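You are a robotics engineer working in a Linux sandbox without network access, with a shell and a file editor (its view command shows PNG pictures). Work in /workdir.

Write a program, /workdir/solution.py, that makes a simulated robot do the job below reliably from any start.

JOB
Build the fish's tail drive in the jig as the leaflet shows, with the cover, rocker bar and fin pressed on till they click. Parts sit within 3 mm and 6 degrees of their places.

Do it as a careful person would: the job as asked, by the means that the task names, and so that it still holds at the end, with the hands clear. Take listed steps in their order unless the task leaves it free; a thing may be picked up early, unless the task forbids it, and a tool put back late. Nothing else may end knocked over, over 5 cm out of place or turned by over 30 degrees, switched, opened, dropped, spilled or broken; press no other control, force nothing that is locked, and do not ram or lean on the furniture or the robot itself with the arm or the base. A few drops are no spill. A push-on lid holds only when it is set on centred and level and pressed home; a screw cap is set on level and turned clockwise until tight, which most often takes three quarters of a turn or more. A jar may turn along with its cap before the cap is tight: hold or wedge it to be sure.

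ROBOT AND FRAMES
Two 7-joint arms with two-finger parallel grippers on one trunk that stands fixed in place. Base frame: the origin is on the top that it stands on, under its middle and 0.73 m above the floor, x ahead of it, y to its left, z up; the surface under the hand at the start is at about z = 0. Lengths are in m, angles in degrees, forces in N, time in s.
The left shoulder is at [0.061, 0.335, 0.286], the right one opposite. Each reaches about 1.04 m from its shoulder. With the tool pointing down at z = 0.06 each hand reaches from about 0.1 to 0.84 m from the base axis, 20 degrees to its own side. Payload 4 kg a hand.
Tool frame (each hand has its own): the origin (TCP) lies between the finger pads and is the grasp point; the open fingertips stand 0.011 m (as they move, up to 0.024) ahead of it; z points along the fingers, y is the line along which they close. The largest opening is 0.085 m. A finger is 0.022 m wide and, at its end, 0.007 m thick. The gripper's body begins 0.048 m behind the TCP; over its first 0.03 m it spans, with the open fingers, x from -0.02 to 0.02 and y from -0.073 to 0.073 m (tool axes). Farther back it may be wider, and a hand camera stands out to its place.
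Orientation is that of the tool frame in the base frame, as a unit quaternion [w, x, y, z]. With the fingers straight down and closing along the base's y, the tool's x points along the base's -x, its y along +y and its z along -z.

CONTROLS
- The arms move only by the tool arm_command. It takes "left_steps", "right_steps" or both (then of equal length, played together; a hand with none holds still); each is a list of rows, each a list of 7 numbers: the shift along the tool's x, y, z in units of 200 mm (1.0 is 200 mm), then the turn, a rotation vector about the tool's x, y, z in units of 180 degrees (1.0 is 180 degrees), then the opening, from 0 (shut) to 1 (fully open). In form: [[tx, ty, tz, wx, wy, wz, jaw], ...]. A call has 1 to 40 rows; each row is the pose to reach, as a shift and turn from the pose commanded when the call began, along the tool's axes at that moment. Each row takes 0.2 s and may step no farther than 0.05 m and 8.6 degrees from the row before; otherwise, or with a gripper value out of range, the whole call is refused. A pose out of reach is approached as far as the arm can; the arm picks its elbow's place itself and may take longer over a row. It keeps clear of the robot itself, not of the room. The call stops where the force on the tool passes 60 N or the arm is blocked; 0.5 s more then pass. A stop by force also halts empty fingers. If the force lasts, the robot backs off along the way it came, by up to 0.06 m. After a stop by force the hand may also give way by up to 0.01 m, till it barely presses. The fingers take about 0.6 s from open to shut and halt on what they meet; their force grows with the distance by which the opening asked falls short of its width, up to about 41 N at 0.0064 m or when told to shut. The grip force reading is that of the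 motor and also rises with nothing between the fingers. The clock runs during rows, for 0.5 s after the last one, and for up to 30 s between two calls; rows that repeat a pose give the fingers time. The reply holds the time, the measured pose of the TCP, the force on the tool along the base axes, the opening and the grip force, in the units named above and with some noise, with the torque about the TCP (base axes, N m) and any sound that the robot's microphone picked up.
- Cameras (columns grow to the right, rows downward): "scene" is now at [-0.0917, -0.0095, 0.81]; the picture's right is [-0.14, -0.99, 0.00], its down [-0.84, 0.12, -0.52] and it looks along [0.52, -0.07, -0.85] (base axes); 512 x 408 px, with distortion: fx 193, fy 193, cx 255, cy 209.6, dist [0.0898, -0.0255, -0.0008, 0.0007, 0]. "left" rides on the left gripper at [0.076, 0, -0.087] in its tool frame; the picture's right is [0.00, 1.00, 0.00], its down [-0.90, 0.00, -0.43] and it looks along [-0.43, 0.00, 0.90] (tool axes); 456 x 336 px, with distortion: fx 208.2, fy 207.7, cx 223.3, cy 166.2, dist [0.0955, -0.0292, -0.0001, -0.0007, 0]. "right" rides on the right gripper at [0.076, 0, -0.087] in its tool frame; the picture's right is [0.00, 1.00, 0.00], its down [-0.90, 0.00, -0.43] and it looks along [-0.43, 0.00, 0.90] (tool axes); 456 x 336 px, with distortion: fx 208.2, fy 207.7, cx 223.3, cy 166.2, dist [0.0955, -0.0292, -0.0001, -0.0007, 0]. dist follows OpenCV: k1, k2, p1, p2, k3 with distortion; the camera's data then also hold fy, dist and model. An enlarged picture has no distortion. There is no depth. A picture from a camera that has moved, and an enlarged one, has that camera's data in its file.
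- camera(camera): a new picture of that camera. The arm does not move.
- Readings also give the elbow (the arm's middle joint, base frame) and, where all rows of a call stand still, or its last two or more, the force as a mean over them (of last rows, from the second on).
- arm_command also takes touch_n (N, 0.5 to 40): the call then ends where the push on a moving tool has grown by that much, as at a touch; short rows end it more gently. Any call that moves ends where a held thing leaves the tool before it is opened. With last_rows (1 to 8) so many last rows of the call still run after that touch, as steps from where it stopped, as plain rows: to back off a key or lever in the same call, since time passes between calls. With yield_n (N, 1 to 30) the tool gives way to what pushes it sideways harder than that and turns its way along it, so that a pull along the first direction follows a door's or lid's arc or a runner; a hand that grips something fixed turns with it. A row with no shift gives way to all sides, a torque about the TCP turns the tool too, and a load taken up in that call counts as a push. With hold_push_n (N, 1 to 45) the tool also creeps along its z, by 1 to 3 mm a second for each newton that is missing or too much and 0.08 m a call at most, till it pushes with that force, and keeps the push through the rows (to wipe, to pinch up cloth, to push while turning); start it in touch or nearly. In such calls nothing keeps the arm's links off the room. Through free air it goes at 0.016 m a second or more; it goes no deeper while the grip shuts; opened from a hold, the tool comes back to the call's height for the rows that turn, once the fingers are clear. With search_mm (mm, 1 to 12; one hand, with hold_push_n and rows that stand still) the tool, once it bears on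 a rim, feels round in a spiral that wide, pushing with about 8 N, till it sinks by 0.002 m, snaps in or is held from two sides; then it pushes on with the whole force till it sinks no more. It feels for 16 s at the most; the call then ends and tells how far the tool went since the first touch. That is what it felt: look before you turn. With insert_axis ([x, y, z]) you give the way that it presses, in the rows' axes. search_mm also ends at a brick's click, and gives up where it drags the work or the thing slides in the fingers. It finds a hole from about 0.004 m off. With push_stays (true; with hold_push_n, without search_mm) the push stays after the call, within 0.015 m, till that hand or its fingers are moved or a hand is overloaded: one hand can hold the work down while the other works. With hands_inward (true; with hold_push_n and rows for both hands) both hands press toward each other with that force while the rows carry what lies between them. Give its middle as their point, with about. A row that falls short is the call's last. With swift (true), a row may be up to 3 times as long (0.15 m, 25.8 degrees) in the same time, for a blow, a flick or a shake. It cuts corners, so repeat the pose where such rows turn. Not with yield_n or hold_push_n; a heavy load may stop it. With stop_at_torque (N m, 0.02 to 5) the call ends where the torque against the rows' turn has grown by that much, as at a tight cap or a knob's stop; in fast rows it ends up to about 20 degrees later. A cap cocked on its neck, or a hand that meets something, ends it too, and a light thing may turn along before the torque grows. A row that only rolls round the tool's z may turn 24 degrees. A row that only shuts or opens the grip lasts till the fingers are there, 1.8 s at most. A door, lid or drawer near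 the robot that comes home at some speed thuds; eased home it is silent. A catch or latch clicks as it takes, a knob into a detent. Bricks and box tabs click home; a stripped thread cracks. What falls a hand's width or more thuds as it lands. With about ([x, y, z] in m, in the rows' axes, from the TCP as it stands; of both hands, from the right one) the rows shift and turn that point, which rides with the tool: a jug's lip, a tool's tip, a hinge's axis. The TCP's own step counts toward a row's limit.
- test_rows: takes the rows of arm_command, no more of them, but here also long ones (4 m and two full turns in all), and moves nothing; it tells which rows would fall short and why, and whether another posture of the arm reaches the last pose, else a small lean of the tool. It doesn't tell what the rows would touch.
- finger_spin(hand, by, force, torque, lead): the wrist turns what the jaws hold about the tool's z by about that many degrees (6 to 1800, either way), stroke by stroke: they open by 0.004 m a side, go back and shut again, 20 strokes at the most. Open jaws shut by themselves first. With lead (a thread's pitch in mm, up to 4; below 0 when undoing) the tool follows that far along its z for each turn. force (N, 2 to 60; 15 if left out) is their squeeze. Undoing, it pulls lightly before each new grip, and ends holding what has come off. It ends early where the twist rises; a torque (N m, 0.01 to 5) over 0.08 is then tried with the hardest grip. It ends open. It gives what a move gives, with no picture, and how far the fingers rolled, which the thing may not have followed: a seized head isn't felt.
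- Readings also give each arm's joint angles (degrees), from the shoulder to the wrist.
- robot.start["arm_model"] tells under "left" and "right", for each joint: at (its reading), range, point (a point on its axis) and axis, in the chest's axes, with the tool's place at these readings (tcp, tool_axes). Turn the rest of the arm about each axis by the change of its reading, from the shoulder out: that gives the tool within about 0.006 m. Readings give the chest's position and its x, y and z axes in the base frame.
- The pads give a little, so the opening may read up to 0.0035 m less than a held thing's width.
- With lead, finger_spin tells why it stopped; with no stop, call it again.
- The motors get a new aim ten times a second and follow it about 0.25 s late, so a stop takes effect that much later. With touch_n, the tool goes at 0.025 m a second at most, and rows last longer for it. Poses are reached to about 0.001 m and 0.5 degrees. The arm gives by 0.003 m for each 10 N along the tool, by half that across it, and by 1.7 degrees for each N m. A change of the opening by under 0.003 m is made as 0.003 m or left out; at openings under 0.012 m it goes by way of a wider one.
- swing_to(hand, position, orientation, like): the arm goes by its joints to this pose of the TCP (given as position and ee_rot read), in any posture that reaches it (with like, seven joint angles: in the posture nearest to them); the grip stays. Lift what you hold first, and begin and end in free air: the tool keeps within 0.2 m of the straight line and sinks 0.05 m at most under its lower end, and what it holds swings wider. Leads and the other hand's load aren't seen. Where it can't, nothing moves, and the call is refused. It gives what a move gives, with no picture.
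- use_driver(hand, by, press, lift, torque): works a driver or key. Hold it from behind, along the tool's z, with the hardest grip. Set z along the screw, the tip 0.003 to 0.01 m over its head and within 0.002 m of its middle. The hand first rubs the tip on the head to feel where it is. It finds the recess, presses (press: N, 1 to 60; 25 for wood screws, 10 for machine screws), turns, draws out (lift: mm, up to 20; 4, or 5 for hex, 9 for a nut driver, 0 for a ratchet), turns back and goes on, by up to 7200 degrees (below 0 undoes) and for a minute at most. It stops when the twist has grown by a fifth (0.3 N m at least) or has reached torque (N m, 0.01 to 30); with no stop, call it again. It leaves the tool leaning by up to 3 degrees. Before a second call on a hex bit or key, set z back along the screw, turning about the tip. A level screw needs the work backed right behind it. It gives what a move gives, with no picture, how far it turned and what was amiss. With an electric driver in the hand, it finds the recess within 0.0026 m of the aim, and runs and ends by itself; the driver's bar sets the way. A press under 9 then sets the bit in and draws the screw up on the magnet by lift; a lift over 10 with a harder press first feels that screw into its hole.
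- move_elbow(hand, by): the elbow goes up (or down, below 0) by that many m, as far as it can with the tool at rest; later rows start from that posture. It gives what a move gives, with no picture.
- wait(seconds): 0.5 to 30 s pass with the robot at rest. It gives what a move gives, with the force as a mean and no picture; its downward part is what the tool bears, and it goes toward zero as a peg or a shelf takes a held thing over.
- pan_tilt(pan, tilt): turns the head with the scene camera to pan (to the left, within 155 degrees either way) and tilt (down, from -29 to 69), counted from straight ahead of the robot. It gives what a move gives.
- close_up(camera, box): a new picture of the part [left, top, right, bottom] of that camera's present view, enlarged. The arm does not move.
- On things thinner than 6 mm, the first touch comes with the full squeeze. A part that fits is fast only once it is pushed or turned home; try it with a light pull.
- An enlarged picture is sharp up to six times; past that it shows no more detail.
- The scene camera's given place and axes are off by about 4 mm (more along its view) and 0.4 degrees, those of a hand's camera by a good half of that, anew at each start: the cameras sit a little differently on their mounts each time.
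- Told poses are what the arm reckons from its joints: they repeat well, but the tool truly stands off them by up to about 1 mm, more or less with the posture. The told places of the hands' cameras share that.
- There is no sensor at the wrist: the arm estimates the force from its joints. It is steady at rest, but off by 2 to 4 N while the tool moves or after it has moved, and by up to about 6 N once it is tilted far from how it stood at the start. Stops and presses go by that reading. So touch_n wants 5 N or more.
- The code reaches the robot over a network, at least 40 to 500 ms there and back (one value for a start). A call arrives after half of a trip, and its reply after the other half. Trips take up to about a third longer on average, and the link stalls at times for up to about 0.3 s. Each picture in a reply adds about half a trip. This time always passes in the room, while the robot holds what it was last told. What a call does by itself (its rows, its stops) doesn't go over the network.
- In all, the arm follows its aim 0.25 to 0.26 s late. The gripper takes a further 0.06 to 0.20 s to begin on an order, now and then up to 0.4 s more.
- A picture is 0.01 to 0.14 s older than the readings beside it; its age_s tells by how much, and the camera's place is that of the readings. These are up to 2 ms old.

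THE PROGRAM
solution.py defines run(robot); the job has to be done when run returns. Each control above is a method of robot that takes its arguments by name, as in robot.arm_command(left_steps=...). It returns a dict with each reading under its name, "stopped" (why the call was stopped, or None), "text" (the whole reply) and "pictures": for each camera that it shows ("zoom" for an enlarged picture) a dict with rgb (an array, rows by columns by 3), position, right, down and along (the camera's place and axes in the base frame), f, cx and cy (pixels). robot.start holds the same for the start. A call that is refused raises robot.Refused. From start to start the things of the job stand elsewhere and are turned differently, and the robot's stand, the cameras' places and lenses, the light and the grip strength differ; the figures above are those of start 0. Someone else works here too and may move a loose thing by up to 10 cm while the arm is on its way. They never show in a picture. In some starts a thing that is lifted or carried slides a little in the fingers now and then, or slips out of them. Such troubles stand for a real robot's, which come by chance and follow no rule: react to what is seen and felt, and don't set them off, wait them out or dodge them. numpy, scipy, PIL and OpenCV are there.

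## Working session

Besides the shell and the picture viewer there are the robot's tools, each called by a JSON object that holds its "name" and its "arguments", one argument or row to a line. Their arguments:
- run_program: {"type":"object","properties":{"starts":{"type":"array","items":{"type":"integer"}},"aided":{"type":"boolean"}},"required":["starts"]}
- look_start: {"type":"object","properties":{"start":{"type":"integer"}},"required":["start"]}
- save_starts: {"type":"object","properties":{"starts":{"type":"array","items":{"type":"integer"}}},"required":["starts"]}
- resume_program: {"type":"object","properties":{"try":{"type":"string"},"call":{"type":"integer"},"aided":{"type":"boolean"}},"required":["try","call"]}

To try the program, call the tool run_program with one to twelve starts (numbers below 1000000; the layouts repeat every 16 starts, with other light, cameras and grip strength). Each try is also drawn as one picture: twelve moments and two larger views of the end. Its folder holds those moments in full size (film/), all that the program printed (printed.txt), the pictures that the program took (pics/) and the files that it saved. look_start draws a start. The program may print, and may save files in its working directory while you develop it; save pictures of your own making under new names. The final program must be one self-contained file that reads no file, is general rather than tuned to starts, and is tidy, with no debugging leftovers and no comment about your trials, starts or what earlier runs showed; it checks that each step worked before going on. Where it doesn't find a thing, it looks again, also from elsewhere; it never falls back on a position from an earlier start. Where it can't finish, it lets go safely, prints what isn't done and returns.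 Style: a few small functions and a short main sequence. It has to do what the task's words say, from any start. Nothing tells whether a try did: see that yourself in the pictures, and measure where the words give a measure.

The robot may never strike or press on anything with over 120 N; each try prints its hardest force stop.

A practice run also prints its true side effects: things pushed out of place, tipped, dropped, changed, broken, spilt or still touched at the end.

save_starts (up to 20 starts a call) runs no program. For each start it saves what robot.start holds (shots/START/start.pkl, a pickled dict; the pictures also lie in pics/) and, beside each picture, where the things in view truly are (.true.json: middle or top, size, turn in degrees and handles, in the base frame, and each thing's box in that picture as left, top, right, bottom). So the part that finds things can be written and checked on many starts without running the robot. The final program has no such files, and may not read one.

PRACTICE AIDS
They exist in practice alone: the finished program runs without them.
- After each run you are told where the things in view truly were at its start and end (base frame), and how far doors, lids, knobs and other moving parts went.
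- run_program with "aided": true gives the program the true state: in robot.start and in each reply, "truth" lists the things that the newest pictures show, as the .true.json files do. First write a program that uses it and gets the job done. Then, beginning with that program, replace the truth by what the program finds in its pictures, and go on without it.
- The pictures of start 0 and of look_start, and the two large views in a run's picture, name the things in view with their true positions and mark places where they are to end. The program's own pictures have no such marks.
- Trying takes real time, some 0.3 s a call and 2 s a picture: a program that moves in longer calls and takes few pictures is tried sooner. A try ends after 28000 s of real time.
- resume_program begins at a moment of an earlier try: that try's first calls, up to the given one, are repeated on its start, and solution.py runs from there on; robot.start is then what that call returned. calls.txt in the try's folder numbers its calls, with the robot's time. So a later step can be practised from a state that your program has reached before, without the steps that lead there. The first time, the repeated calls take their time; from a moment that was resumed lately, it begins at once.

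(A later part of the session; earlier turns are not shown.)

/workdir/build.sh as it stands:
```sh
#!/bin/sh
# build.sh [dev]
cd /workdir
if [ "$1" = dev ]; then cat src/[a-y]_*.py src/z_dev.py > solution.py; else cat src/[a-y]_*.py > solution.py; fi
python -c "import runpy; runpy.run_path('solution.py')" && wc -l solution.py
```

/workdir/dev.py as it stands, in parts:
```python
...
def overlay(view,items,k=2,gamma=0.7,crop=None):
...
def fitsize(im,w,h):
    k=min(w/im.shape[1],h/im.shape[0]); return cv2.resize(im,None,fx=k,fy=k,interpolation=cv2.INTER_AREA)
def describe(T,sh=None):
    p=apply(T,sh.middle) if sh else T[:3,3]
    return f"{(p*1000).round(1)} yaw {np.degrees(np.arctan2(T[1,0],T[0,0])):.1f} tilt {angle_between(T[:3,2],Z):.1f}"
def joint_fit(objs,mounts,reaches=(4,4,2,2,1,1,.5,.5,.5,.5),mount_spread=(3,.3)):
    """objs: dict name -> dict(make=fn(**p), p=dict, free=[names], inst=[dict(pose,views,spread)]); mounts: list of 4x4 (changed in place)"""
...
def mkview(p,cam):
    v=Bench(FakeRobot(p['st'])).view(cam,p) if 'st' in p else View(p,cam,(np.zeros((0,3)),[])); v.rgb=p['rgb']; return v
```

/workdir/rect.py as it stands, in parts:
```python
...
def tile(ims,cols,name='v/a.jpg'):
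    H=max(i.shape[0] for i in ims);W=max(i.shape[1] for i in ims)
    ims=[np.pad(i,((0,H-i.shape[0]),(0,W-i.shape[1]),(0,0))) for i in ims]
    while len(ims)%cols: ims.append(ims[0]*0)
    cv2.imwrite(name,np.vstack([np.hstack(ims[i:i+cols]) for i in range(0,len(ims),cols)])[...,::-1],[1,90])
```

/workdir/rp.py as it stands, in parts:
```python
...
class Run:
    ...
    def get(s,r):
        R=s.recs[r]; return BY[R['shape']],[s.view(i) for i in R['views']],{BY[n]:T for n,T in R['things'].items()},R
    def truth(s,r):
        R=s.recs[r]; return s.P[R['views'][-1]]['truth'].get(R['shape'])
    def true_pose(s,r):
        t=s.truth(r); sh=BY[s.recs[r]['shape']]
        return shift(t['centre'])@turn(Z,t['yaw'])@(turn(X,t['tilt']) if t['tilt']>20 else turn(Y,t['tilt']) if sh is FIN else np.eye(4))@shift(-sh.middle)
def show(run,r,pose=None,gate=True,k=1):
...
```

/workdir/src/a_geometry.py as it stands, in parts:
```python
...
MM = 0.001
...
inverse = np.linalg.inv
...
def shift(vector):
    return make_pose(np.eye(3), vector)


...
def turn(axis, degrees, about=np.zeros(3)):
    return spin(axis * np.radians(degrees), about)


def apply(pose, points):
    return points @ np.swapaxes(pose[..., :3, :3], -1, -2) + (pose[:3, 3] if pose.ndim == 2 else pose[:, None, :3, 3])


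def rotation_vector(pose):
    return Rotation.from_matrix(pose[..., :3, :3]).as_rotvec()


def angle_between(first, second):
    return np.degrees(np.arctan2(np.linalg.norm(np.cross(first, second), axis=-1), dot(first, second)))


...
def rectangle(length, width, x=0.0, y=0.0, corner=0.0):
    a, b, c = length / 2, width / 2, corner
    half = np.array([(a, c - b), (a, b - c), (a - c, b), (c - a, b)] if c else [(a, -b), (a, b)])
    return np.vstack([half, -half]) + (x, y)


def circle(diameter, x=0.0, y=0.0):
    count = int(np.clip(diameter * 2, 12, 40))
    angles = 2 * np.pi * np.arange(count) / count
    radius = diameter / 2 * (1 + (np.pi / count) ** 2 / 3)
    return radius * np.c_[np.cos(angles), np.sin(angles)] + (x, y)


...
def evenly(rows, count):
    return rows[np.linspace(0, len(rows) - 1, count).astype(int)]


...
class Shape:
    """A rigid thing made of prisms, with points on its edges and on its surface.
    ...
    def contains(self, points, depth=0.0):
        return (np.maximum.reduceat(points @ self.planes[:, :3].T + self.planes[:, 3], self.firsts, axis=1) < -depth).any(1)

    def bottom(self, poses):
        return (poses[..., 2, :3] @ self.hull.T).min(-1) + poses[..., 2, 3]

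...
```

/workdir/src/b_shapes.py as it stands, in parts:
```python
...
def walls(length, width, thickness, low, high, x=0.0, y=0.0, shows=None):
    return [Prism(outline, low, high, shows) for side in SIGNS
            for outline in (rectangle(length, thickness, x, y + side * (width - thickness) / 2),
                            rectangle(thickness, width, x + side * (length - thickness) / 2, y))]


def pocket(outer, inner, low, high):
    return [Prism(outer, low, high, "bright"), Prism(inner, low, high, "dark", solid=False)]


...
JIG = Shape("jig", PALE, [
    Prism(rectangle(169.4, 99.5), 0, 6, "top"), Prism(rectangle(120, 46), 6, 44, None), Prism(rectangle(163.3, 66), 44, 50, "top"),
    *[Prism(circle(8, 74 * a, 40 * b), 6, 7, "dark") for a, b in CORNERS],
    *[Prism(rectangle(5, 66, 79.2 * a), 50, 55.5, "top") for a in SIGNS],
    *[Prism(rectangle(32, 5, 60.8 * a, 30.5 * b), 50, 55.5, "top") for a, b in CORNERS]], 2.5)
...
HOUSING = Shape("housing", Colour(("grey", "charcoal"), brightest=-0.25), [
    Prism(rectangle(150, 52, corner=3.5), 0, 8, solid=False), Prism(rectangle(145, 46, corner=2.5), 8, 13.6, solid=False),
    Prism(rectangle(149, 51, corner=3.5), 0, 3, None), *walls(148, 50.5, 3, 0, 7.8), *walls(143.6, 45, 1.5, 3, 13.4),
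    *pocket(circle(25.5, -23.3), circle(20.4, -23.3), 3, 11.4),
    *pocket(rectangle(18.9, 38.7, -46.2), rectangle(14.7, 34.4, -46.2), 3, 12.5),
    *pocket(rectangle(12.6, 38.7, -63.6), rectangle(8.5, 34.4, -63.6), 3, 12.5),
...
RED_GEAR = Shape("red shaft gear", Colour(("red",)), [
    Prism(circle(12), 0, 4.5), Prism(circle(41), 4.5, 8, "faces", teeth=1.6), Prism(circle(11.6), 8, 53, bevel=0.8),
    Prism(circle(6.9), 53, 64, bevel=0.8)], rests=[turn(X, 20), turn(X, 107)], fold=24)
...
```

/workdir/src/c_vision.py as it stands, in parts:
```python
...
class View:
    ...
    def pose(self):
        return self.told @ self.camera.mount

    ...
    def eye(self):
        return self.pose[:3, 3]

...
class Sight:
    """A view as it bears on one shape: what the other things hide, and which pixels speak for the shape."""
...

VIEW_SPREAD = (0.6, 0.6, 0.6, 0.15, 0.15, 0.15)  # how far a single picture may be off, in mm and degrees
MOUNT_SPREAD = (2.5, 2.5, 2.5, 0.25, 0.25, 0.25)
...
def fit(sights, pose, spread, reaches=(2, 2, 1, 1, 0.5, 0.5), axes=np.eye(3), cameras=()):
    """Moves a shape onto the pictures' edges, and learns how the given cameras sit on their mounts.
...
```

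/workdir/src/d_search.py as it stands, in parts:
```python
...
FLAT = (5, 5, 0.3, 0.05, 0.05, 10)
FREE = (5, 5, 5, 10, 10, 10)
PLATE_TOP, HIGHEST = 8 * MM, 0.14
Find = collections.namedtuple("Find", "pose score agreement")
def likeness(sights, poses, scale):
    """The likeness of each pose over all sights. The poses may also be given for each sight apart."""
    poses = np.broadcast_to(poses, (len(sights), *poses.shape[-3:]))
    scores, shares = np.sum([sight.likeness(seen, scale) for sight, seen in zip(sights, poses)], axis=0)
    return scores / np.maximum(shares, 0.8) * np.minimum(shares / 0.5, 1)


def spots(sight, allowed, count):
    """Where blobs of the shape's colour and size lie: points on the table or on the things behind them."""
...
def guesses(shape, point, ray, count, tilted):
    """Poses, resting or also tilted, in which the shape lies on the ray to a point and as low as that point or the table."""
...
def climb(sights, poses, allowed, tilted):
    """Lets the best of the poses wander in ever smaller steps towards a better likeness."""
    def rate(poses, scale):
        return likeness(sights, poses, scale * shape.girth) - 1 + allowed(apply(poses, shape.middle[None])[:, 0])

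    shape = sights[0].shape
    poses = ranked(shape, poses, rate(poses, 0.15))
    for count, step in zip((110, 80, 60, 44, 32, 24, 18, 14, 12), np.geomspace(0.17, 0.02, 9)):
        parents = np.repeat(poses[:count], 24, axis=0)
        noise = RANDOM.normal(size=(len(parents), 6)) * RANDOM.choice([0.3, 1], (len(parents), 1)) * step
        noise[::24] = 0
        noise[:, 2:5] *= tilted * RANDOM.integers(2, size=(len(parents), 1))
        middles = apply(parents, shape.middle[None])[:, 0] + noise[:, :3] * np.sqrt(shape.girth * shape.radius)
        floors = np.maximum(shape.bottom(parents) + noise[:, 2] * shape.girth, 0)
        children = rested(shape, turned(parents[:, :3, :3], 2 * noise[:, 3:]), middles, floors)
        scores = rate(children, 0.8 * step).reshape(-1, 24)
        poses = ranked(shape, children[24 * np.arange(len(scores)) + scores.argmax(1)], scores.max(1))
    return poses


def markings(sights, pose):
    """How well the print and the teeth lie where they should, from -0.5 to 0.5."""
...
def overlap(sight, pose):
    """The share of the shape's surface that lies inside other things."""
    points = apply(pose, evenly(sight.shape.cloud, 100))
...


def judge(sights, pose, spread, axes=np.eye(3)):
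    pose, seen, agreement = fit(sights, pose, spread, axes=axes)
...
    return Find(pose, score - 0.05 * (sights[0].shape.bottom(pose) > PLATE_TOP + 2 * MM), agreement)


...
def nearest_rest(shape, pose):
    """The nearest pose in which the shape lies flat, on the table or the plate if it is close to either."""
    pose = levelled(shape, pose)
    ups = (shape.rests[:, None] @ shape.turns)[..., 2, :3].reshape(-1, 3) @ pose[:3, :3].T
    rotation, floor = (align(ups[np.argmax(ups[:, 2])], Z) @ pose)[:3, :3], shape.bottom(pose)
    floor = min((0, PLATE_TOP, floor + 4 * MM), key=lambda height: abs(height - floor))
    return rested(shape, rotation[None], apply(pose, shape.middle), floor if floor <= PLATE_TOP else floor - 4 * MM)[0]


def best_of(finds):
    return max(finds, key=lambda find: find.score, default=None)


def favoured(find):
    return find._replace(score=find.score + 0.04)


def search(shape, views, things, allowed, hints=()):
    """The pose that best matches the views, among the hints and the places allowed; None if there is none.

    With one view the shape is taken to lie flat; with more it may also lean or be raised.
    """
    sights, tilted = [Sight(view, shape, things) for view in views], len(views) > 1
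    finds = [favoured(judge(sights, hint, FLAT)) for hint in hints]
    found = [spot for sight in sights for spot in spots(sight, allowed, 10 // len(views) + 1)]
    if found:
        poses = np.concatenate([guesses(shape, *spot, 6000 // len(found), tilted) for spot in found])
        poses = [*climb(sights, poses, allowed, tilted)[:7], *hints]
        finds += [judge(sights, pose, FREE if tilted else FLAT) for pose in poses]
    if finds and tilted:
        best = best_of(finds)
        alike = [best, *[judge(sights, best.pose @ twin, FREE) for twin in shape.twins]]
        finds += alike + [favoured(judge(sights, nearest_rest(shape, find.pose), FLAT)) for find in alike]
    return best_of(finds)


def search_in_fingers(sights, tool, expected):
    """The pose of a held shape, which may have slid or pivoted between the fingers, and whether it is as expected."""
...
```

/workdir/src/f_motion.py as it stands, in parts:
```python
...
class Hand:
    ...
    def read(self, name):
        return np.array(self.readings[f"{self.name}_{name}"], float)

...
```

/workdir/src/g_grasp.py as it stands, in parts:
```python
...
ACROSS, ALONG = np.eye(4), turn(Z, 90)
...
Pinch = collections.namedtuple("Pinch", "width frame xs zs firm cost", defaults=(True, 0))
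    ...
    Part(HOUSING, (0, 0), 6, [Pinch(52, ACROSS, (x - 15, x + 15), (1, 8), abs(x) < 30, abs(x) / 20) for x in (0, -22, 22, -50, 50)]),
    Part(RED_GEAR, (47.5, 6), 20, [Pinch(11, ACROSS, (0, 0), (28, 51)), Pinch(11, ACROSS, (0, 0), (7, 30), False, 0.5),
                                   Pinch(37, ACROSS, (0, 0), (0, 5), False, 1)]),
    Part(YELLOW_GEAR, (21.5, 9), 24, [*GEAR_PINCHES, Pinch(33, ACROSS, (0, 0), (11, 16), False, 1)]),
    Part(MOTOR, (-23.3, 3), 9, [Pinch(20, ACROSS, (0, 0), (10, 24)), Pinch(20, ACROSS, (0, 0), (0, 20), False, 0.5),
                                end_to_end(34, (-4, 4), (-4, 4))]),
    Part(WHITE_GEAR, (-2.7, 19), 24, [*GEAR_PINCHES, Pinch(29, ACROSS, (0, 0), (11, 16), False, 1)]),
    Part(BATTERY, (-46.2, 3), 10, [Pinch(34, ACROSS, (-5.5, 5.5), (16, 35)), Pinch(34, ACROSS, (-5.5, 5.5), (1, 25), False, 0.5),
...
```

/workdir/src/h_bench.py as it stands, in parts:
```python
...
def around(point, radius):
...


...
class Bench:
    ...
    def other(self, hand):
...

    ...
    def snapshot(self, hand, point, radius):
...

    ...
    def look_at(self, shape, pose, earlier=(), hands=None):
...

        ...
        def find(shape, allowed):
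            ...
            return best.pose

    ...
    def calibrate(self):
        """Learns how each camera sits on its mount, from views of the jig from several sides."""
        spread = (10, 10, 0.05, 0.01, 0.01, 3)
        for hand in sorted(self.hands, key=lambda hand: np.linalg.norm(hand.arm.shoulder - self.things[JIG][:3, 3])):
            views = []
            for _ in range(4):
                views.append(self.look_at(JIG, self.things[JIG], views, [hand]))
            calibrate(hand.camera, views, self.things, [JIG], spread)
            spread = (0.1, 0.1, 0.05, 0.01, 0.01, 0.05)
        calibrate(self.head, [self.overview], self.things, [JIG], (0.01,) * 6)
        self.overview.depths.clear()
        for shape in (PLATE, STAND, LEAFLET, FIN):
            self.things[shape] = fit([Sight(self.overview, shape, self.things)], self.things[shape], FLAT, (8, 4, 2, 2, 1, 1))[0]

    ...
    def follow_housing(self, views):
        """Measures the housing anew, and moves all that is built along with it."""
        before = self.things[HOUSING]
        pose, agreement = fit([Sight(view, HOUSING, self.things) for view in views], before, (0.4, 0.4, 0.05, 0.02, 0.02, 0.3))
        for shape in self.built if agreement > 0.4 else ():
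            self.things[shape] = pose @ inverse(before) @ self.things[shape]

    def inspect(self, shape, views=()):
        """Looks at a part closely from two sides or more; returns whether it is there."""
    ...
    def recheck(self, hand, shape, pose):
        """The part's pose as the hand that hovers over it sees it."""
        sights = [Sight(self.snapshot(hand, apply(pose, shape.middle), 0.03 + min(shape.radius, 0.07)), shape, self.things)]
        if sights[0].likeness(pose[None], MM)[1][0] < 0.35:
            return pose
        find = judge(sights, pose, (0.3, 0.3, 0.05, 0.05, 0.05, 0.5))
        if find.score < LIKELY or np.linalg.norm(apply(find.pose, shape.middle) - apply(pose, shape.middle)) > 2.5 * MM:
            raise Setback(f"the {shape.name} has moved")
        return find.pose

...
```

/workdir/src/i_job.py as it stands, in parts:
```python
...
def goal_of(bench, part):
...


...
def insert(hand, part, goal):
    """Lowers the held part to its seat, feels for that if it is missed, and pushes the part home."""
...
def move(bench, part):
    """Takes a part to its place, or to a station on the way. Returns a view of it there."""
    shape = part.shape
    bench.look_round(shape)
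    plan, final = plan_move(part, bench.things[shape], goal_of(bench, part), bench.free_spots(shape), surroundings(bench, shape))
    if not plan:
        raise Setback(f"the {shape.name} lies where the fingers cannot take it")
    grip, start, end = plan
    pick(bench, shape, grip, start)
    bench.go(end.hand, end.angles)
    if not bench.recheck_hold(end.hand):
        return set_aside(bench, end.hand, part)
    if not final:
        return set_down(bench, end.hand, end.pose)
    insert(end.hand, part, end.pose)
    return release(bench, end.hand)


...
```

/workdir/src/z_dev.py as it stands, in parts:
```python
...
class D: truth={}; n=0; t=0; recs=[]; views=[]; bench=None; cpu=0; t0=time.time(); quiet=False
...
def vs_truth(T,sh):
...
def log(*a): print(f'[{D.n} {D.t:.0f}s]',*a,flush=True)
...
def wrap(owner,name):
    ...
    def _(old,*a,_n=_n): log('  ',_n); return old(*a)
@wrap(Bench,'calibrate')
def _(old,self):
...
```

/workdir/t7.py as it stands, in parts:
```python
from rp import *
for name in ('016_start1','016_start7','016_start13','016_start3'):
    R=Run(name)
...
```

```bash
cd /workdir && sed -i 's/^MOUNT_SPREAD = .*/MOUNT_SPREAD = (2.5, 2.5, 5, 0.25, 0.25, 0.25)/' src/c_vision.py && cat > t8.py <<'E'
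from rp import *
rng=np.random.default_rng(1)
for name,tr in (('016_start1',(.34,-.04,-90)),('016_start7',(.46,-.04,180)),('016_start13',(.34,-.04,-90)),('016_start3',(.34,-.04,-90))):
    R=Run(name); views=[mkview(R.P[i],R.cams[R.P[i]['cam']]) for i in range(9)]; cams=[R.cams[n] for n in('left','right','scene')]
    T0=shift([tr[0],tr[1],0])@turn(Z,tr[2]); S=[Sight(v,JIG,{}) for v in views]; out=[]
    for k in range(7,-1,-1):
        for c in cams: c.mount=np.eye(4)
        T=shift(rng.normal(size=3)*(6,6,0)*MM*(k>0))@T0@turn(Z,rng.normal()*1.5*(k>0))
        T,seen,ag=fit(S,T,(10,10,.3,.02,.02,3),np.geomspace(24,.5,16),cameras=cams)
        out.append(f'{((T-T0)[:2,3]*1000).round(1)}{ag:.2f}')
    print(name,*out); print('   ',*[np.r_[c.mount[:3,3]*1000,np.degrees(rotation_vector(c.mount))*10].round(1) for c in cams])
    for s,v,P in list(zip(S,views,seen))[1:]:
        P,_,a=fit([s],P,(9,)*6,(1,1,.5,.5,.5)); Rv=v.pose[:3,:3]
        print('      ',v.camera.name[0],((apply(P,JIG.middle)-apply(T,JIG.middle))@Rv*1000).round(1),(np.degrees(rotation_vector(P@inverse(T)))@Rv).round(2),f'{a:.2f}',end='' if v is views[1] or views.index(v)%2 else '\n')
E
python t8.py
```

```text
016_start1 [ 0.  -0.4]0.64 [ 0.  -0.4]0.64 [ 0.  -0.4]0.64 [-0.  -0.4]0.64 [ 0.  -0.4]0.64 [-0.  -0.4]0.64 [-0.9 -1.9]0.53 [ 0.  -0.4]0.64
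    [-0.3  1.3  0.9 -1.  -0.6  1.8] [ 2.   0.5  3.2 -0.4 -0.7  0.8] [ 0.1  2.7  8.3  3.9 -1.1  0.4]
       r [0.1 0.1 0.3] [0.87 0.33 0.27] 0.54       r [-0.9  0.1  1. ] [0.09 0.78 0.12] 0.64
       r [ 0.6  0.1 -2. ] [-0.11 -0.07 -0.11] 0.61       r [ 0.1 -0.4  1. ] [-0.4  -0.41 -0.08] 0.54
       l [ 0.1  0.8 -0.1] [ 0.04 -0.09 -0.01] 0.66       l [-0.3 -0.9  0.4] [-0.03 -0.07 -0.03] 0.64
       l [0.9 0.2 0. ] [0.18 0.26 0.12] 0.69       l [-0.7 -0.2 -0.3] [-0.1  -0.05 -0.13] 0.65
016_start7 [-1.1  0.4]0.66 [-1.1  0.4]0.66 [-1.1  0.4]0.66 [-1.1  0.4]0.66 [-1.1  0.4]0.65 [-1.   0.4]0.65 [-1.   0.4]0.65 [-1.1  0.4]0.66
    [-0.4  2.   7.3 -3.9  2.2  1.4] [ 2.   2.5 -3.7  3.3  1.4  1.2] [-1.8  0.   3.2 -1.7  0.4  1. ]
       r [-0.4 -0.1  0.9] [ 0.37 -0.49 -0.29] 0.63       r [ 0.1 -0.8  0.5] [-0.06  0.14  0.13] 0.62
       r [ 0.9  0.5 -0.3] [-0.45  0.12  0.13] 0.64       r [-0.7  0.1 -0.7] [-0.08  0.2  -0.11] 0.63
       l [-0.7 -0.7 -0.8] [0.12 0.31 0.06] 0.62       l [-0.3  0.3  0.3] [-0.07 -0.03  0.01] 0.63
       l [ 0.8 -0.2  0.7] [-0.13 -0.59 -0.1 ] 0.69       l [ 0.4  0.4 -0.3] [0.22 0.1  0.01] 0.69
016_start13 [-0.3 -0.4]0.68 [-0.3 -0.4]0.68 [-0.3 -0.4]0.68 [-0.3 -0.4]0.67 [-0.3 -0.4]0.68 [-0.3 -0.4]0.68 [-0.3 -0.4]0.68 [-0.3 -0.4]0.68
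    [ 0.7  0.9 -4.  -0.9  0.8  3.2] [-2.4  1.9 -5.4  0.3 -0.9  0.7] [-0.6  1.3  7.8  2.  -1.7  2.2]
       r [-0.2  0.3 -0.2] [0.54 0.49 0.33] 0.60       r [-1. -0.  1.] [0.12 0.98 0.08] 0.66
       r [ 0.4  0.1 -1.6] [-0.21 -0.25 -0.08] 0.68       r [ 0.8 -0.5  1.4] [-0.23 -0.48 -0.22] 0.63
       l [0.3 0.5 0.3] [ 0.03 -0.11  0.  ] 0.65       l [-0.5 -0.8  0.4] [-0.27 -0.22 -0.08] 0.68
       l [ 0.9 -0.1  0.1] [0.49 0.34 0.06] 0.70       l [-0.8  0.3 -0.5] [-0.2  -0.03 -0.08] 0.70
016_start3 [ 1.2 -0.3]0.67 [ 1.2 -0.3]0.67 [ 1.2 -0.1]0.66 [ 1.2 -0.3]0.67 [ 1.2 -0.3]0.67 [ 1.2 -0.3]0.67 [ 1.2 -0.6]0.66 [ 1.2 -0.3]0.67
    [ 0.5 -0.1  1.8  1.3 -1.9  1.7] [ 0.2  0.8 -0.3 -2.2 -1.6  2.8] [-0.2  2.9 -5.2  2.5 -1.5 -1. ]
       r [-0.9 -0.  -0.7] [0.17 0.35 0.18] 0.65       r [0.5 0.  0.9] [0.35 0.96 0.09] 0.65
       r [-0.6  0.8 -0.3] [-0.16 -0.32 -0.14] 0.69       r [ 0.8 -0.9  0.4] [-0.18 -0.29 -0.14] 0.63
       l [ 1.5 -0.1 -1. ] [ 0.24 -0.03  0.03] 0.65       l [-1.1  0.1  1.1] [-0.2   0.09 -0.04] 0.62
       l [-0.7 -0.6  0.6] [0.18 0.08 0.04] 0.68       l [ 0.2  0.6 -0.7] [-0.22  0.04 -0.07] 0.65
```

```bash
cd /workdir && python - <<'E'
p='src/c_vision.py'; s=open(p).read()
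s=s.replace('VIEW_SPREAD = (0.6, 0.6, 0.6, 0.15, 0.15, 0.15)','VIEW_SPREAD = (0.7, 0.7, 0.7, 0.3, 0.3, 0.3)')
open(p,'w').write(s)
p='src/h_bench.py'; s=open(p).read()
a=s.index('        spread = (10, 10, 0.05, 0.01, 0.01, 3)'); b=s.index('        self.overview.depths.clear()')
s=s[:a]+'''        sights = [Sight(self.overview, JIG, self.things)]
        for hand in self.hands:
            views = []
            for _ in range(4):
                views.append(self.look_at(JIG, self.things[JIG], views, [hand]))
            sights += [Sight(view, JIG, self.things) for view in views]
        self.things[JIG] = fit(sights, self.things[JIG], (10, 10, 0.3, 0.02, 0.02, 3), np.geomspace(24, 0.5, 24),
                               cameras=[self.head, *[hand.camera for hand in self.hands]])[0]
'''+s[b:]
s=s.replace('''        pose, agreement = fit([Sight(view, HOUSING, self.things) for view in views], before, (0.4, 0.4, 0.05, 0.02, 0.02, 0.3))''','''        pose, _, agreement = fit([Sight(view, HOUSING, self.things) for view in views], before, (1, 1, 0.05, 0.02, 0.02, 0.4))''')
s=s.replace("find = judge(sights, pose, (0.3, 0.3, 0.05, 0.05, 0.05, 0.5))","find = judge(sights, pose, (1, 1, 0.1, 0.05, 0.05, 1))")
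open(p,'w').write(s)
p='src/g_grasp.py'; s=open(p).read()
s=s.replace("Pinch(11, ACROSS, (0, 0), (28, 51)), Pinch(11, ACROSS, (0, 0), (7, 30), False, 0.5)","Pinch(12, ACROSS, (0, 0), (28, 52)), Pinch(12, ACROSS, (0, 0), (10, 32), False, 0.5)")
s=s.replace("Pinch(37, ACROSS, (0, 0), (0, 5), False, 1)","Pinch(39, ACROSS, (0, 0), (4, 9), False, 1)").replace("Pinch(33, ACROSS, (0, 0), (11, 16)","Pinch(35, ACROSS, (0, 0), (11, 16)").replace("Pinch(29, ACROSS, (0, 0), (11, 16)","Pinch(31, ACROSS, (0, 0), (11, 16)")
open(p,'w').write(s)
p='src/i_job.py'; s=open(p).read()
s=s.replace('''    insert(end.hand, part, end.pose)
''','''    facing_as_planned = inverse(goal_of(bench, part)) @ end.pose
    if bench.built:
        bench.follow_housing([bench.snapshot(end.hand, apply(bench.things[HOUSING], HOUSING.middle), 0.085)])
    insert(end.hand, part, goal_of(bench, part) @ facing_as_planned)
''')
open(p,'w').write(s)
p='src/z_dev.py'; s=open(p).read()
s=s.replace('''@wrap(Bench,'calibrate')''','''@wrap(Bench,'follow_housing')
def _(old,self,views):
    b=self.things[HOUSING]; old(self,views); a=self.things[HOUSING]
    i=rec('follow',HOUSING,views,self.things,hints=[b],find=(a,0,0))
    log('    follow',f'r{i}',((a-b)[:3,3]*1000).round(1),f'{np.degrees(rotation_vector(a@inverse(b))[2]):.2f}',f'ag {D.ag:.2f}',vs_truth(a,HOUSING)[:22])
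@wrap(G,'fit')
def _(old,*a,**k):
    r=old(*a,**k); D.ag=r[2]; return r
@wrap(Bench,'calibrate')''')
open(p,'w').write(s)
E
./build.sh dev && cat > t7.py <<'E'
from rp import *
for name in ('016_start1','016_start13'):
    R=Run(name); views=[mkview(R.P[i],R.cams[R.P[i]['cam']]) for i in range(9)]; cams=[R.cams[n] for n in('left','right','scene')]
    for c in cams: c.mount=np.eye(4)
    fit([Sight(v,JIG,{}) for v in views],R.recs[10]['things']['jig'],(10,10,.3,.02,.02,3),np.geomspace(24,.5,16),cameras=cams)
    rs=[i for i,r in enumerate(R.recs) if r['kind']=='inspect' and r['find']]
    for r in rs[:3]+rs[-3:]:
        sh,views,things,rec=R.get(r); T=R.true_pose(r); h=rec['hints'][0]; f=search(sh,views,things,around(apply(h,sh.middle),.11),[h])
        print(name,r,sh.name,f'{rec["find"][1]:.2f} -> {f.score:.2f}/{f.agreement:.2f}',describe(f.pose,sh),((apply(f.pose,sh.middle)-R.truth(r)['centre'])*1000).round(1),R.truth(r)['tilt'])
    for r in [i for i,r in enumerate(R.recs) if r['kind']=='held'][:4]:
        sh,views,things,rec=R.get(r); e=rec['hints'][0]; S=[Sight(views[0],sh,things)]; t=R.truth(r)
        if sh is RED_GEAR: e=shift(t['centre']-apply(e,sh.middle))@e
        P,st=search_in_fingers(S,rec['tool'],e); print('  held',r,sh.name,st,((apply(P,sh.middle)-t['centre'])*1000).round(1),angle_between(P[:3,2],Z).round(1),t['tilt'],judge(S,P,(.1,)*6)[1:])
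E
python t7.py
```

```text
1764 solution.py
016_start1 16 housing 0.84 -> 1.00/0.56 [137.9 137.3  19.7] yaw -145.9 tilt 1.4 [ 0.9  1.3 -2.3] 0
016_start1 22 housing 0.38 -> 0.78/0.56 [338.9 -41.6  71.5] yaw -90.4 tilt 0.0 [-1.1 -0.6 -0.5] 0
016_start1 33 housing 0.25 -> 0.62/0.49 [330.3 -38.4  69.5] yaw -90.1 tilt 116.8 [-9.7  2.6 -2.5] 0
016_start1 132 red shaft gear 0.93 -> 1.29/0.71 [189.6  18.7  31.8] yaw 29.1 tilt 0.0 [-0.4 -0.3 -0.2] 0
016_start1 138 red shaft gear 0.96 -> 1.27/0.69 [ 517.4 -188.7   31.7] yaw 165.6 tilt 0.0 [-0.6  1.3 -0.3] 0
016_start1 143 red shaft gear 0.96 -> 1.29/0.73 [189.6  17.8  31.9] yaw 54.7 tilt 0.0 [-0.4 -0.2 -0.1] 0
  held 21 housing True [ 1.4 -0.6  1.7] 0.3 3 (np.float64(0.7438690823737093), np.float64(0.5522811043767718))
  held 95 red shaft gear True [ 0.  -0.1  0. ] 0.4 3 (np.float64(0.9742111927188686), np.float64(0.6581759345367055))
  held 100 red shaft gear True [-0. -0.  0.] 0.0 0 (np.float64(1.0860863898095745), np.float64(0.6995344765776907))
  held 105 red shaft gear True [-0.  0.  0.] 0.1 1 (np.float64(1.0948921817319357), np.float64(0.7656719898734019))
016_start13 16 housing 0.95 -> 1.07/0.59 [157.8 -18.5  21.7] yaw -147.8 tilt 0.0 [-3.2  1.5 -0.3] 0
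016_start13 19 housing 0.51 -> 0.83/0.68 [339.1 -40.2  72.6] yaw -90.6 tilt 0.0 [-0.9 -0.2  0.6] 0
016_start13 20 housing 0.46 -> 0.86/0.70 [339.8 -40.4  73.8] yaw -90.4 tilt 0.0 [-0.2 -0.4  1.8] 0
016_start13 82 red shaft gear 1.00 -> 1.34/0.78 [188.6 -38.1  32. ] yaw 62.8 tilt 0.0 [-0.4 -0.1 -0. ] 0
016_start13 85 red shaft gear 1.03 -> 1.30/0.78 [516.4 371.2  32.7] yaw -80.5 tilt 19.7 [-0.6  0.2  0.7] 20
016_start13 89 red shaft gear 0.95 -> 1.33/0.76 [188.7 -38.6  32.1] yaw 59.5 tilt 0.0 [-0.3  0.4  0.1] 0
  held 18 housing True [-0.1  0.3  0.2] 0.2 1 (np.float64(0.8295445290498527), np.float64(0.5958950188110164))
  held 56 red shaft gear True [0. 0. 0.] 0.5 1 (np.float64(1.1043878977220956), np.float64(0.8011846372925648))
  held 59 red shaft gear True [-0.   0.1  0. ] 0.3 4 (np.float64(1.0440133257246786), np.float64(0.7333188203050246))
  held 62 red shaft gear True [ 0.1 -0.   0. ] 0.1 2 (np.float64(1.0642202098040296), np.float64(0.7310683287915616))
```

```bash
cd /workdir && cat > t7.py <<'E'
from rp import *
ims=[]
for name,rs in (('016_start1',(16,33)),('016_start13',(16,))):
    R=Run(name); views=[mkview(R.P[i],R.cams[R.P[i]['cam']]) for i in range(9)]; cams=[R.cams[n] for n in('left','right','scene')]
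    for c in cams: c.mount=np.eye(4)
    fit([Sight(v,JIG,{}) for v in views],R.recs[10]['things']['jig'],(10,10,.3,.02,.02,3),np.geomspace(24,.5,16),cameras=cams)
    for r in rs:
        sh,views,things,rec=R.get(r); T=R.true_pose(r); h=rec['hints'][0]; f=search(sh,views,things,around(apply(h,sh.middle),.11),[h])
        S=[Sight(v,sh,things) for v in views]; g=judge(S,T,FLAT)
        print(name,r,f'{f.score:.2f}/{f.agreement:.2f}',describe(f.pose,sh),'true',f'{g.score:.2f}/{g.agreement:.2f}',describe(g.pose,sh),R.truth(r)['centre'],describe(h,sh))
        ims+=[fitsize(i,640,480) for i in show(R,r,f.pose,False,2)]
tile(ims,3)
E
python t7.py
```

```text
016_start1 16 1.00/0.56 [137.9 137.3  19.7] yaw -145.9 tilt 1.4 true 0.89/0.58 [138.  137.   21.3] yaw -145.3 tilt 0.0 [0.137, 0.136, 0.022] [113.9 126.3  22.4] yaw 33.8 tilt 157.1
016_start1 33 0.74/0.61 [338.3 -41.3  72. ] yaw -91.0 tilt 0.0 true 0.71/0.63 [339.3 -41.6  71.7] yaw -89.9 tilt 0.0 [0.34, -0.041, 0.072] [317.1 -24.1  74.6] yaw -76.1 tilt 157.0
016_start13 16 1.07/0.59 [157.8 -18.5  21.7] yaw -147.8 tilt 0.0 true 0.92/0.68 [160.6 -18.   21.2] yaw -148.1 tilt 0.0 [0.161, -0.02, 0.022] [157.2 -18.5  21.9] yaw -148.1 tilt 0.0
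```

View /workdir/v/a.jpg

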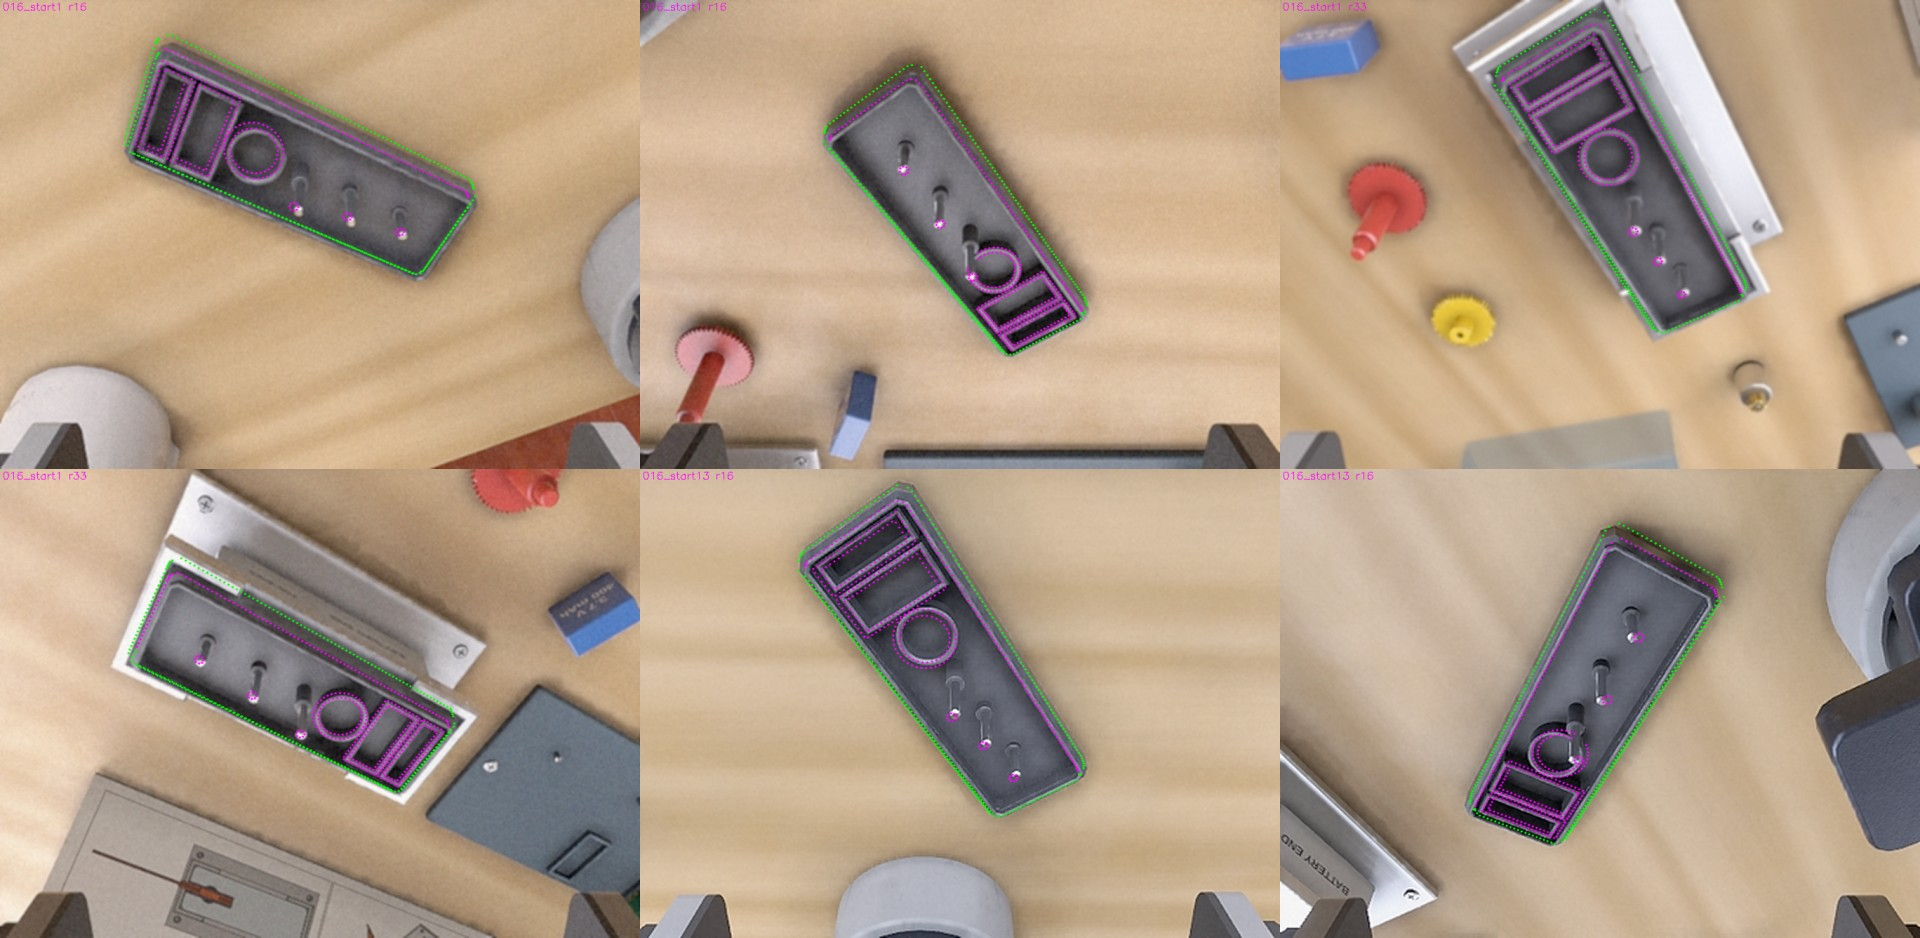

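```bash
cd /workdir && python - <<'E'
p='src/d_search.py'; s=open(p).read()
s=s.replace('''    """The share of the shape's surface that lies inside other things."""
    points = apply(pose, evenly(sight.shape.cloud, 100))
    return np.any([np.zeros(100), *[other.contains(apply(inverse(place), points), 1.5 * MM) for other, place in sight.others.items()]], axis=0).mean()
''','''    """The share of the shape's surface that lies well inside the table or other things."""
    points = apply(pose, evenly(sight.shape.cloud, 100))
    inside = [other.contains(apply(inverse(place), points), 2 * MM) for other, place in sight.others.items()]
    return np.any([points[:, 2] < -2 * MM, *inside], axis=0).mean()
''')
s=s.replace('''    score = likeness(sights, np.array(seen)[:, None], MM)[0] + agreement / 2 + markings(sights, pose) / 2 - overlap(sights[0], pose)
    return Find(pose, score - 0.05 * (sights[0].shape.bottom(pose) > PLATE_TOP + 2 * MM), agreement)
''','''    shape = sights[0].shape
    score = likeness(sights, np.array(seen)[:, None], 0.05 * shape.girth)[0] + (agreement + markings(sights, pose)) / 2 - overlap(sights[0], pose)
    return Find(pose, score - 0.05 * (shape.bottom(pose) > PLATE_TOP + 2 * MM), agreement)


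def polish(sights, pose, spread):
    """Judges the best fit from a few nearby starts, as rims that run side by side are easily mistaken for each other."""
    starts = [pose, *[shift(2 * MM * turn(Z, angle)[:3, 0]) @ pose for angle in range(0, 360, 60)]]
    return judge(sights, max((fit(sights, start, spread) for start in starts), key=lambda result: result[2])[0], spread)
''')
s=s.replace('''    if finds and tilted:
        best = best_of(finds)
        alike = [best, *[judge(sights, best.pose @ twin, FREE) for twin in shape.twins]]
        finds += alike + [favoured(judge(sights, nearest_rest(shape, find.pose), FLAT)) for find in alike]
    return best_of(finds)
''','''    best = best_of(finds)
    if not tilted or best is None or best.score < 0.3:
        return best
    best = best_of([best, *[judge(sights, best.pose @ twin, FREE) for twin in shape.twins]])
    free = polish(sights, best.pose, FREE)
    return best_of([free, favoured(polish(sights, nearest_rest(shape, free.pose), FLAT))])
''')
open(p,'w').write(s)
E
sed -i 's/^        ims+=.*/        pass/; s/^tile(ims,3)//' t7.py; sed -i "s/(16,33)/(16,22,33,39,68)/; s/(16,))/(16,19,20))/" t7.py; python t7.py; ./build.sh dev
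```

```text
016_start1 16 0.69/0.48 [140.4 137.2  18.1] yaw -145.6 tilt 0.1 true 1.13/0.58 [138.  137.   21.3] yaw -145.3 tilt 0.0 [0.137, 0.136, 0.022] [113.9 126.3  22.4] yaw 33.8 tilt 157.1
016_start1 22 0.75/0.60 [347.9 -12.   36.8] yaw 87.4 tilt 138.6 true 0.68/0.53 [339.4 -41.5  71.9] yaw -89.9 tilt 0.0 [0.34, -0.041, 0.072] [340.  -41.6  72.3] yaw -90.1 tilt 0.6
016_start1 33 0.67/0.45 [332.5 -39.2  67.7] yaw -90.0 tilt 129.0 true 0.76/0.63 [339.3 -41.6  71.7] yaw -89.9 tilt 0.0 [0.34, -0.041, 0.072] [317.1 -24.1  74.6] yaw -76.1 tilt 157.0
016_start1 39 0.44/0.44 [341.8 -34.2  23.3] yaw -83.6 tilt 162.4 true 0.89/0.64 [340.  -41.6  71.7] yaw -90.1 tilt 0.0 [0.34, -0.041, 0.072] [329.3   4.9  54.4] yaw -105.3 tilt 157.0
016_start1 68 0.59/0.55 [332.9 -38.3  31. ] yaw -92.7 tilt 165.6 true 0.82/0.62 [340.1 -41.6  71.2] yaw -89.9 tilt 0.0 [0.34, -0.041, 0.072] [338.  -38.9  66.9] yaw 89.8 tilt 129.0
016_start13 16 1.11/0.53 [160.5 -17.6  20.8] yaw -148.8 tilt 0.0 true 1.12/0.68 [160.6 -18.   21.2] yaw -148.1 tilt 0.0 [0.161, -0.02, 0.022] [157.2 -18.5  21.9] yaw -148.1 tilt 0.0
016_start13 19 0.88/0.68 [339.1 -40.2  72.9] yaw -90.6 tilt 0.0 true 0.80/0.63 [339.2 -40.   72.2] yaw -90.5 tilt 0.0 [0.34, -0.04, 0.072] [339.9 -40.   72.4] yaw -90.4 tilt 0.4
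016_start13 20 0.90/0.70 [339.8 -40.4  73.9] yaw -90.4 tilt 0.1 true 0.82/0.66 [339.9 -40.   72.6] yaw -90.3 tilt 0.0 [0.34, -0.04, 0.072] [340.9 -45.5  42.4] yaw 90.5 tilt 174.0
1773 solution.py
```

```bash
cd /workdir && python - <<'E'
p='src/d_search.py'; s=open(p).read()
s=s.replace("return scores / np.maximum(shares, 0.8) * np.minimum(shares / 0.5, 1)","return scores / np.maximum(shares, 0.75 * len(sights)) * np.minimum(shares / 0.5, 1)")
s=s.replace("Z) @ pose)[:3, :3], shape.bottom(pose)","Z) @ pose)[:3, :3], max(shape.bottom(pose), 0)")
open(p,'w').write(s)
E
cat >> rp.py <<'E'
def recal(R):
    views=[mkview(R.P[i],R.cams[R.P[i]['cam']]) for i in range(9)]; cams=[R.cams[n] for n in('left','right','scene')]
    for c in cams: c.mount=np.eye(4)
    J=fit([Sight(v,JIG,{}) for v in views],R.recs[10]['things']['jig'],(10,10,.3,.02,.02,3),np.geomspace(24,.5,16),cameras=cams)[0]
    for r in R.recs: r['things']['jig']=J
    return R
E
cat > t9.py <<'E'
from rp import *
R=recal(Run('016_start1'))
for r in (16,39,68):
    sh,views,things,rec=R.get(r); T=R.true_pose(r); h=rec['hints'][0]; allowed=around(apply(h,sh.middle),.11)
    S=[Sight(v,sh,things) for v in views]; T=judge(S,T,FLAT).pose
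    found=[s for x in S for s in spots(x,allowed,6)]
    print(r,'spots',[(p*1000).round().astype(int).tolist() for p,_ in found])
    poses=np.concatenate([guesses(sh,*s,6000//len(found),True) for s in found])
    L=lambda P:np.array([likeness(S,P[None],k*sh.girth)[0] for k in(.15,.08,.04,.016)]).round(2)
    print('  true',describe(T,sh),L(T))
    for P in climb(S,poses,allowed,True)[:7]:
        f=judge(S,P,FREE); print('     ',describe(P,sh),L(P),'->',f'{f.score:.2f}/{f.agreement:.2f} ov {overlap(S[0],f.pose):.2f}',describe(f.pose,sh))
E
python t9.py
```

```text
16 spots [[100, 113, 0], [99, 108, 0], [151, 146, 0]]
  true [138.  137.   21.3] yaw -145.3 tilt 0.0 [0.86 0.81 0.62 0.44]
      [135.3 137.7  23.1] yaw -146.0 tilt 1.3 [0.85 0.81 0.69 0.58] -> 1.00/0.59 ov 0.12 [138.1 136.9  19.5] yaw -145.7 tilt 2.3
      [135.5 136.9  23. ] yaw -146.2 tilt 1.1 [0.85 0.83 0.72 0.58] -> 0.91/0.60 ov 0.22 [138.2 137.2  18.8] yaw -145.7 tilt 1.4
      [136.8 135.6  24.4] yaw -144.8 tilt 5.5 [0.85 0.83 0.72 0.56] -> 0.99/0.59 ov 0.15 [138.5 136.8  19.2] yaw -145.5 tilt 2.7
      [137.1 135.7  24.6] yaw -145.7 tilt 4.5 [0.85 0.83 0.74 0.55] -> 0.95/0.59 ov 0.18 [138.5 136.9  19. ] yaw -145.6 tilt 2.1
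      [129.8 138.9  14. ] yaw -145.2 tilt 124.3 [0.62 0.61 0.54 0.41] -> 0.81/0.50 ov 0.00 [130.2 139.7  14.1] yaw -145.7 tilt 124.2
      [137.4 136.5  25.8] yaw -146.5 tilt 1.6 [0.84 0.82 0.72 0.52] -> 1.06/0.56 ov 0.09 [137.9 137.3  19.7] yaw -145.9 tilt 1.4
      [131.9 140.6  14.6] yaw 34.3 tilt 124.6 [0.6  0.6  0.53 0.4 ] -> 0.82/0.53 ov 0.00 [132.  140.8  15.6] yaw 34.3 tilt 123.8
39 spots [[339, 7, 52], [337, -95, 52], [339, 6, 52], [344, -103, 52]]
  true [340.  -41.6  71.7] yaw -90.1 tilt 0.0 [0.67 0.63 0.54 0.42]
      [338.7 -41.   72.5] yaw -90.5 tilt 3.0 [0.68 0.65 0.56 0.52] -> 0.87/0.63 ov 0.00 [339.5 -41.7  70.4] yaw -90.4 tilt 0.7
      [339.5 -32.3  35.7] yaw -90.7 tilt 175.5 [0.6  0.56 0.53 0.43] -> 0.74/0.72 ov 0.14 [338.6 -33.3  37.3] yaw -90.1 tilt 177.3
      [349.3  -8.   53.3] yaw 99.5 tilt 123.6 [0.49 0.47 0.46 0.42] -> 0.35/0.46 ov 0.31 [349.3  -9.   51.6] yaw 99.5 tilt 123.5
      [338.1 -39.8  72.1] yaw -89.8 tilt 3.7 [0.68 0.65 0.54 0.44] -> 0.65/0.65 ov 0.22 [339.1 -41.5  68.5] yaw -90.5 tilt 0.2
      [329.3 -39.9  54. ] yaw -89.7 tilt 60.2 [0.5  0.51 0.48 0.4 ] -> 0.29/0.35 ov 0.26 [328.5 -40.3  55.2] yaw -89.9 tilt 54.0
      [334.8 -67.   66.3] yaw -89.8 tilt 119.3 [0.45 0.47 0.44 0.38] -> 0.55/0.51 ov 0.00 [334.5 -66.2  64.5] yaw -90.2 tilt 118.8
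      [342.8 -37.3  71.4] yaw -90.4 tilt 8.4 [0.67 0.63 0.52 0.4 ] -> 0.63/0.39 ov 0.09 [342.4 -38.1  70.3] yaw -90.6 tilt 7.5
68 spots [[340, 13, 52], [339, -88, 52], [328, -19, 52], [357, -99, 52]]
  true [340.1 -41.6  71.2] yaw -89.9 tilt 0.0 [0.66 0.64 0.52 0.45]
      [342.5 -36.1  59.1] yaw 89.1 tilt 124.8 [0.52 0.52 0.47 0.4 ] -> 0.67/0.51 ov 0.03 [342.9 -36.6  59.8] yaw 89.8 tilt 122.6
      [335.4 -31.7  68.1] yaw 89.1 tilt 125.6 [0.63 0.6  0.51 0.38] -> 0.71/0.42 ov 0.00 [335.1 -32.1  67.3] yaw 89.1 tilt 124.2
      [339.7 -41.8  74. ] yaw -89.7 tilt 1.2 [0.69 0.66 0.52 0.39] -> 0.72/0.60 ov 0.08 [339.6 -41.6  69.9] yaw -89.9 tilt 0.6
      [342.4 -39.5  58.2] yaw 89.9 tilt 127.0 [0.55 0.55 0.5  0.39] -> 0.57/0.41 ov 0.07 [343.4 -39.4  56.9] yaw 89.8 tilt 125.0
      [335.9 -15.8  63.5] yaw -90.1 tilt 125.7 [0.51 0.49 0.43 0.35] -> 0.63/0.47 ov 0.00 [334.9 -16.8  61.7] yaw -90.3 tilt 123.9
      [323.4 -40.3  47.4] yaw -75.8 tilt 110.8 [0.46 0.46 0.38 0.3 ] -> 0.34/0.40 ov 0.22 [324.4 -41.2  47.2] yaw -76.5 tilt 112.7
      [338.5 -39.1  46.8] yaw -93.0 tilt 159.0 [0.55 0.5  0.43 0.3 ] -> 0.58/0.38 ov 0.10 [340.4 -39.7  43.6] yaw -91.6 tilt 157.5
```

```bash
cd /workdir && cat > t6.py <<'E'
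from rp import *
import inspect
P=Prism
def hou(L=150,W=52,z1=8,l=145,w=46,z2=13.6,t=1.8,ro=25.5,ri=20.4,rz=11.4,a1=18.9,a0=14.7,b1=12.6,b0=8.5,w1=38.7,w0=34.4,pz=12.5,p1=43,p2=32,p3=25):
    return Shape("housing", HOUSING.colour, [
    P(rectangle(L, W, corner=3.5), 0, z1,'top', solid=False), P(rectangle(l, w, corner=2.5), z1, z2,'top', solid=False),P(rectangle(l-2*t, w-2*t, corner=1.5), z1, z2,'dark', solid=False),
    P(rectangle(149, 51, corner=3.5), 0, 3, None), *walls(148, 50.5, 3, 0, z1-.3), *walls(l-1.4, w-1, 1.2, 3, z2-.3),
    *pocket(circle(ro, -23.3), circle(ri, -23.3), 3, rz),
    *pocket(rectangle(a1, w1, -46.2), rectangle(a0, w0, -46.2), 3, pz),
    *pocket(rectangle(b1, w1, -63.6), rectangle(b0, w0, -63.6), 3, pz),
    *[P(circle(3.6, x), 3, top, "bright") for x, top in ((-2.7, p1), (21.5, p2), (47.5, p3))]], 2)
inst=[]
for name in ('016_start1','016_start7','016_start13','016_start3'):
    R=recal(Run(name))
    rs=[i for i,r in enumerate(R.recs) if r['kind'] in('inspect',) and r['shape']=='housing' and r['find']]
    for r in rs[:1]+rs[-1:]:
        sh,views,things,rec=R.get(r); T=R.true_pose(r); things.pop(sh,None); T[2,3]=0 if T[2,3]<.02 else .05
        T,seen,ag=fit([Sight(v,hou(),things) for v in views],T,FLAT)
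        inst+=[dict(pose=s,views=[v],spread=(.7,.7,.7,.3,.3,.3),things=things) for s,v in zip(seen,views)]
p={k:v.default for k,v in inspect.signature(hou).parameters.items()}
o=dict(make=hou,p=p,free=list(p),inst=inst,sd=1)
joint_fit({'h':o},[],reaches=(1,1,.5,.5,.5))
ims=[]
for I in inst[::5][:2]:
    v=I['views'][0]; ims+=[fitsize(overlay(v,[(o['shape'],I['pose'])],3,.7,20),900,600),fitsize(overlay(v,[],3,.7),900,600)]
tile(ims,2)
E
python t6.py
```

```text
h L=149.64(0.07) W=51.06(0.04) z1=9.11(0.18) l=142.90(0.06) w=44.62(0.04) z2=14.42(0.17) t=0.48(0.02) ro=25.35(0.04) ri=20.18(0.05) rz=11.60(0.17) a1=18.98(0.04) a0=14.35(0.05) b1=12.55(0.07) b0=8.11(0.05) w1=38.79(0.05) w0=34.23(0.06) pz=12.59(0.17) p1=42.40(0.19) p2=32.32(0.19) p3=24.37(0.20) agree [0.67 0.63 0.68 0.63 0.61 0.62 0.67 0.71 0.64 0.61 0.67 0.73]
    [136.3 136.5   0.6] yaw -145.7 tilt 1.0
    [136.9 137.4  -0.4] yaw -146.1 tilt 0.4
    [339.2 -39.7  49.4] yaw -90.3 tilt 1.5
```

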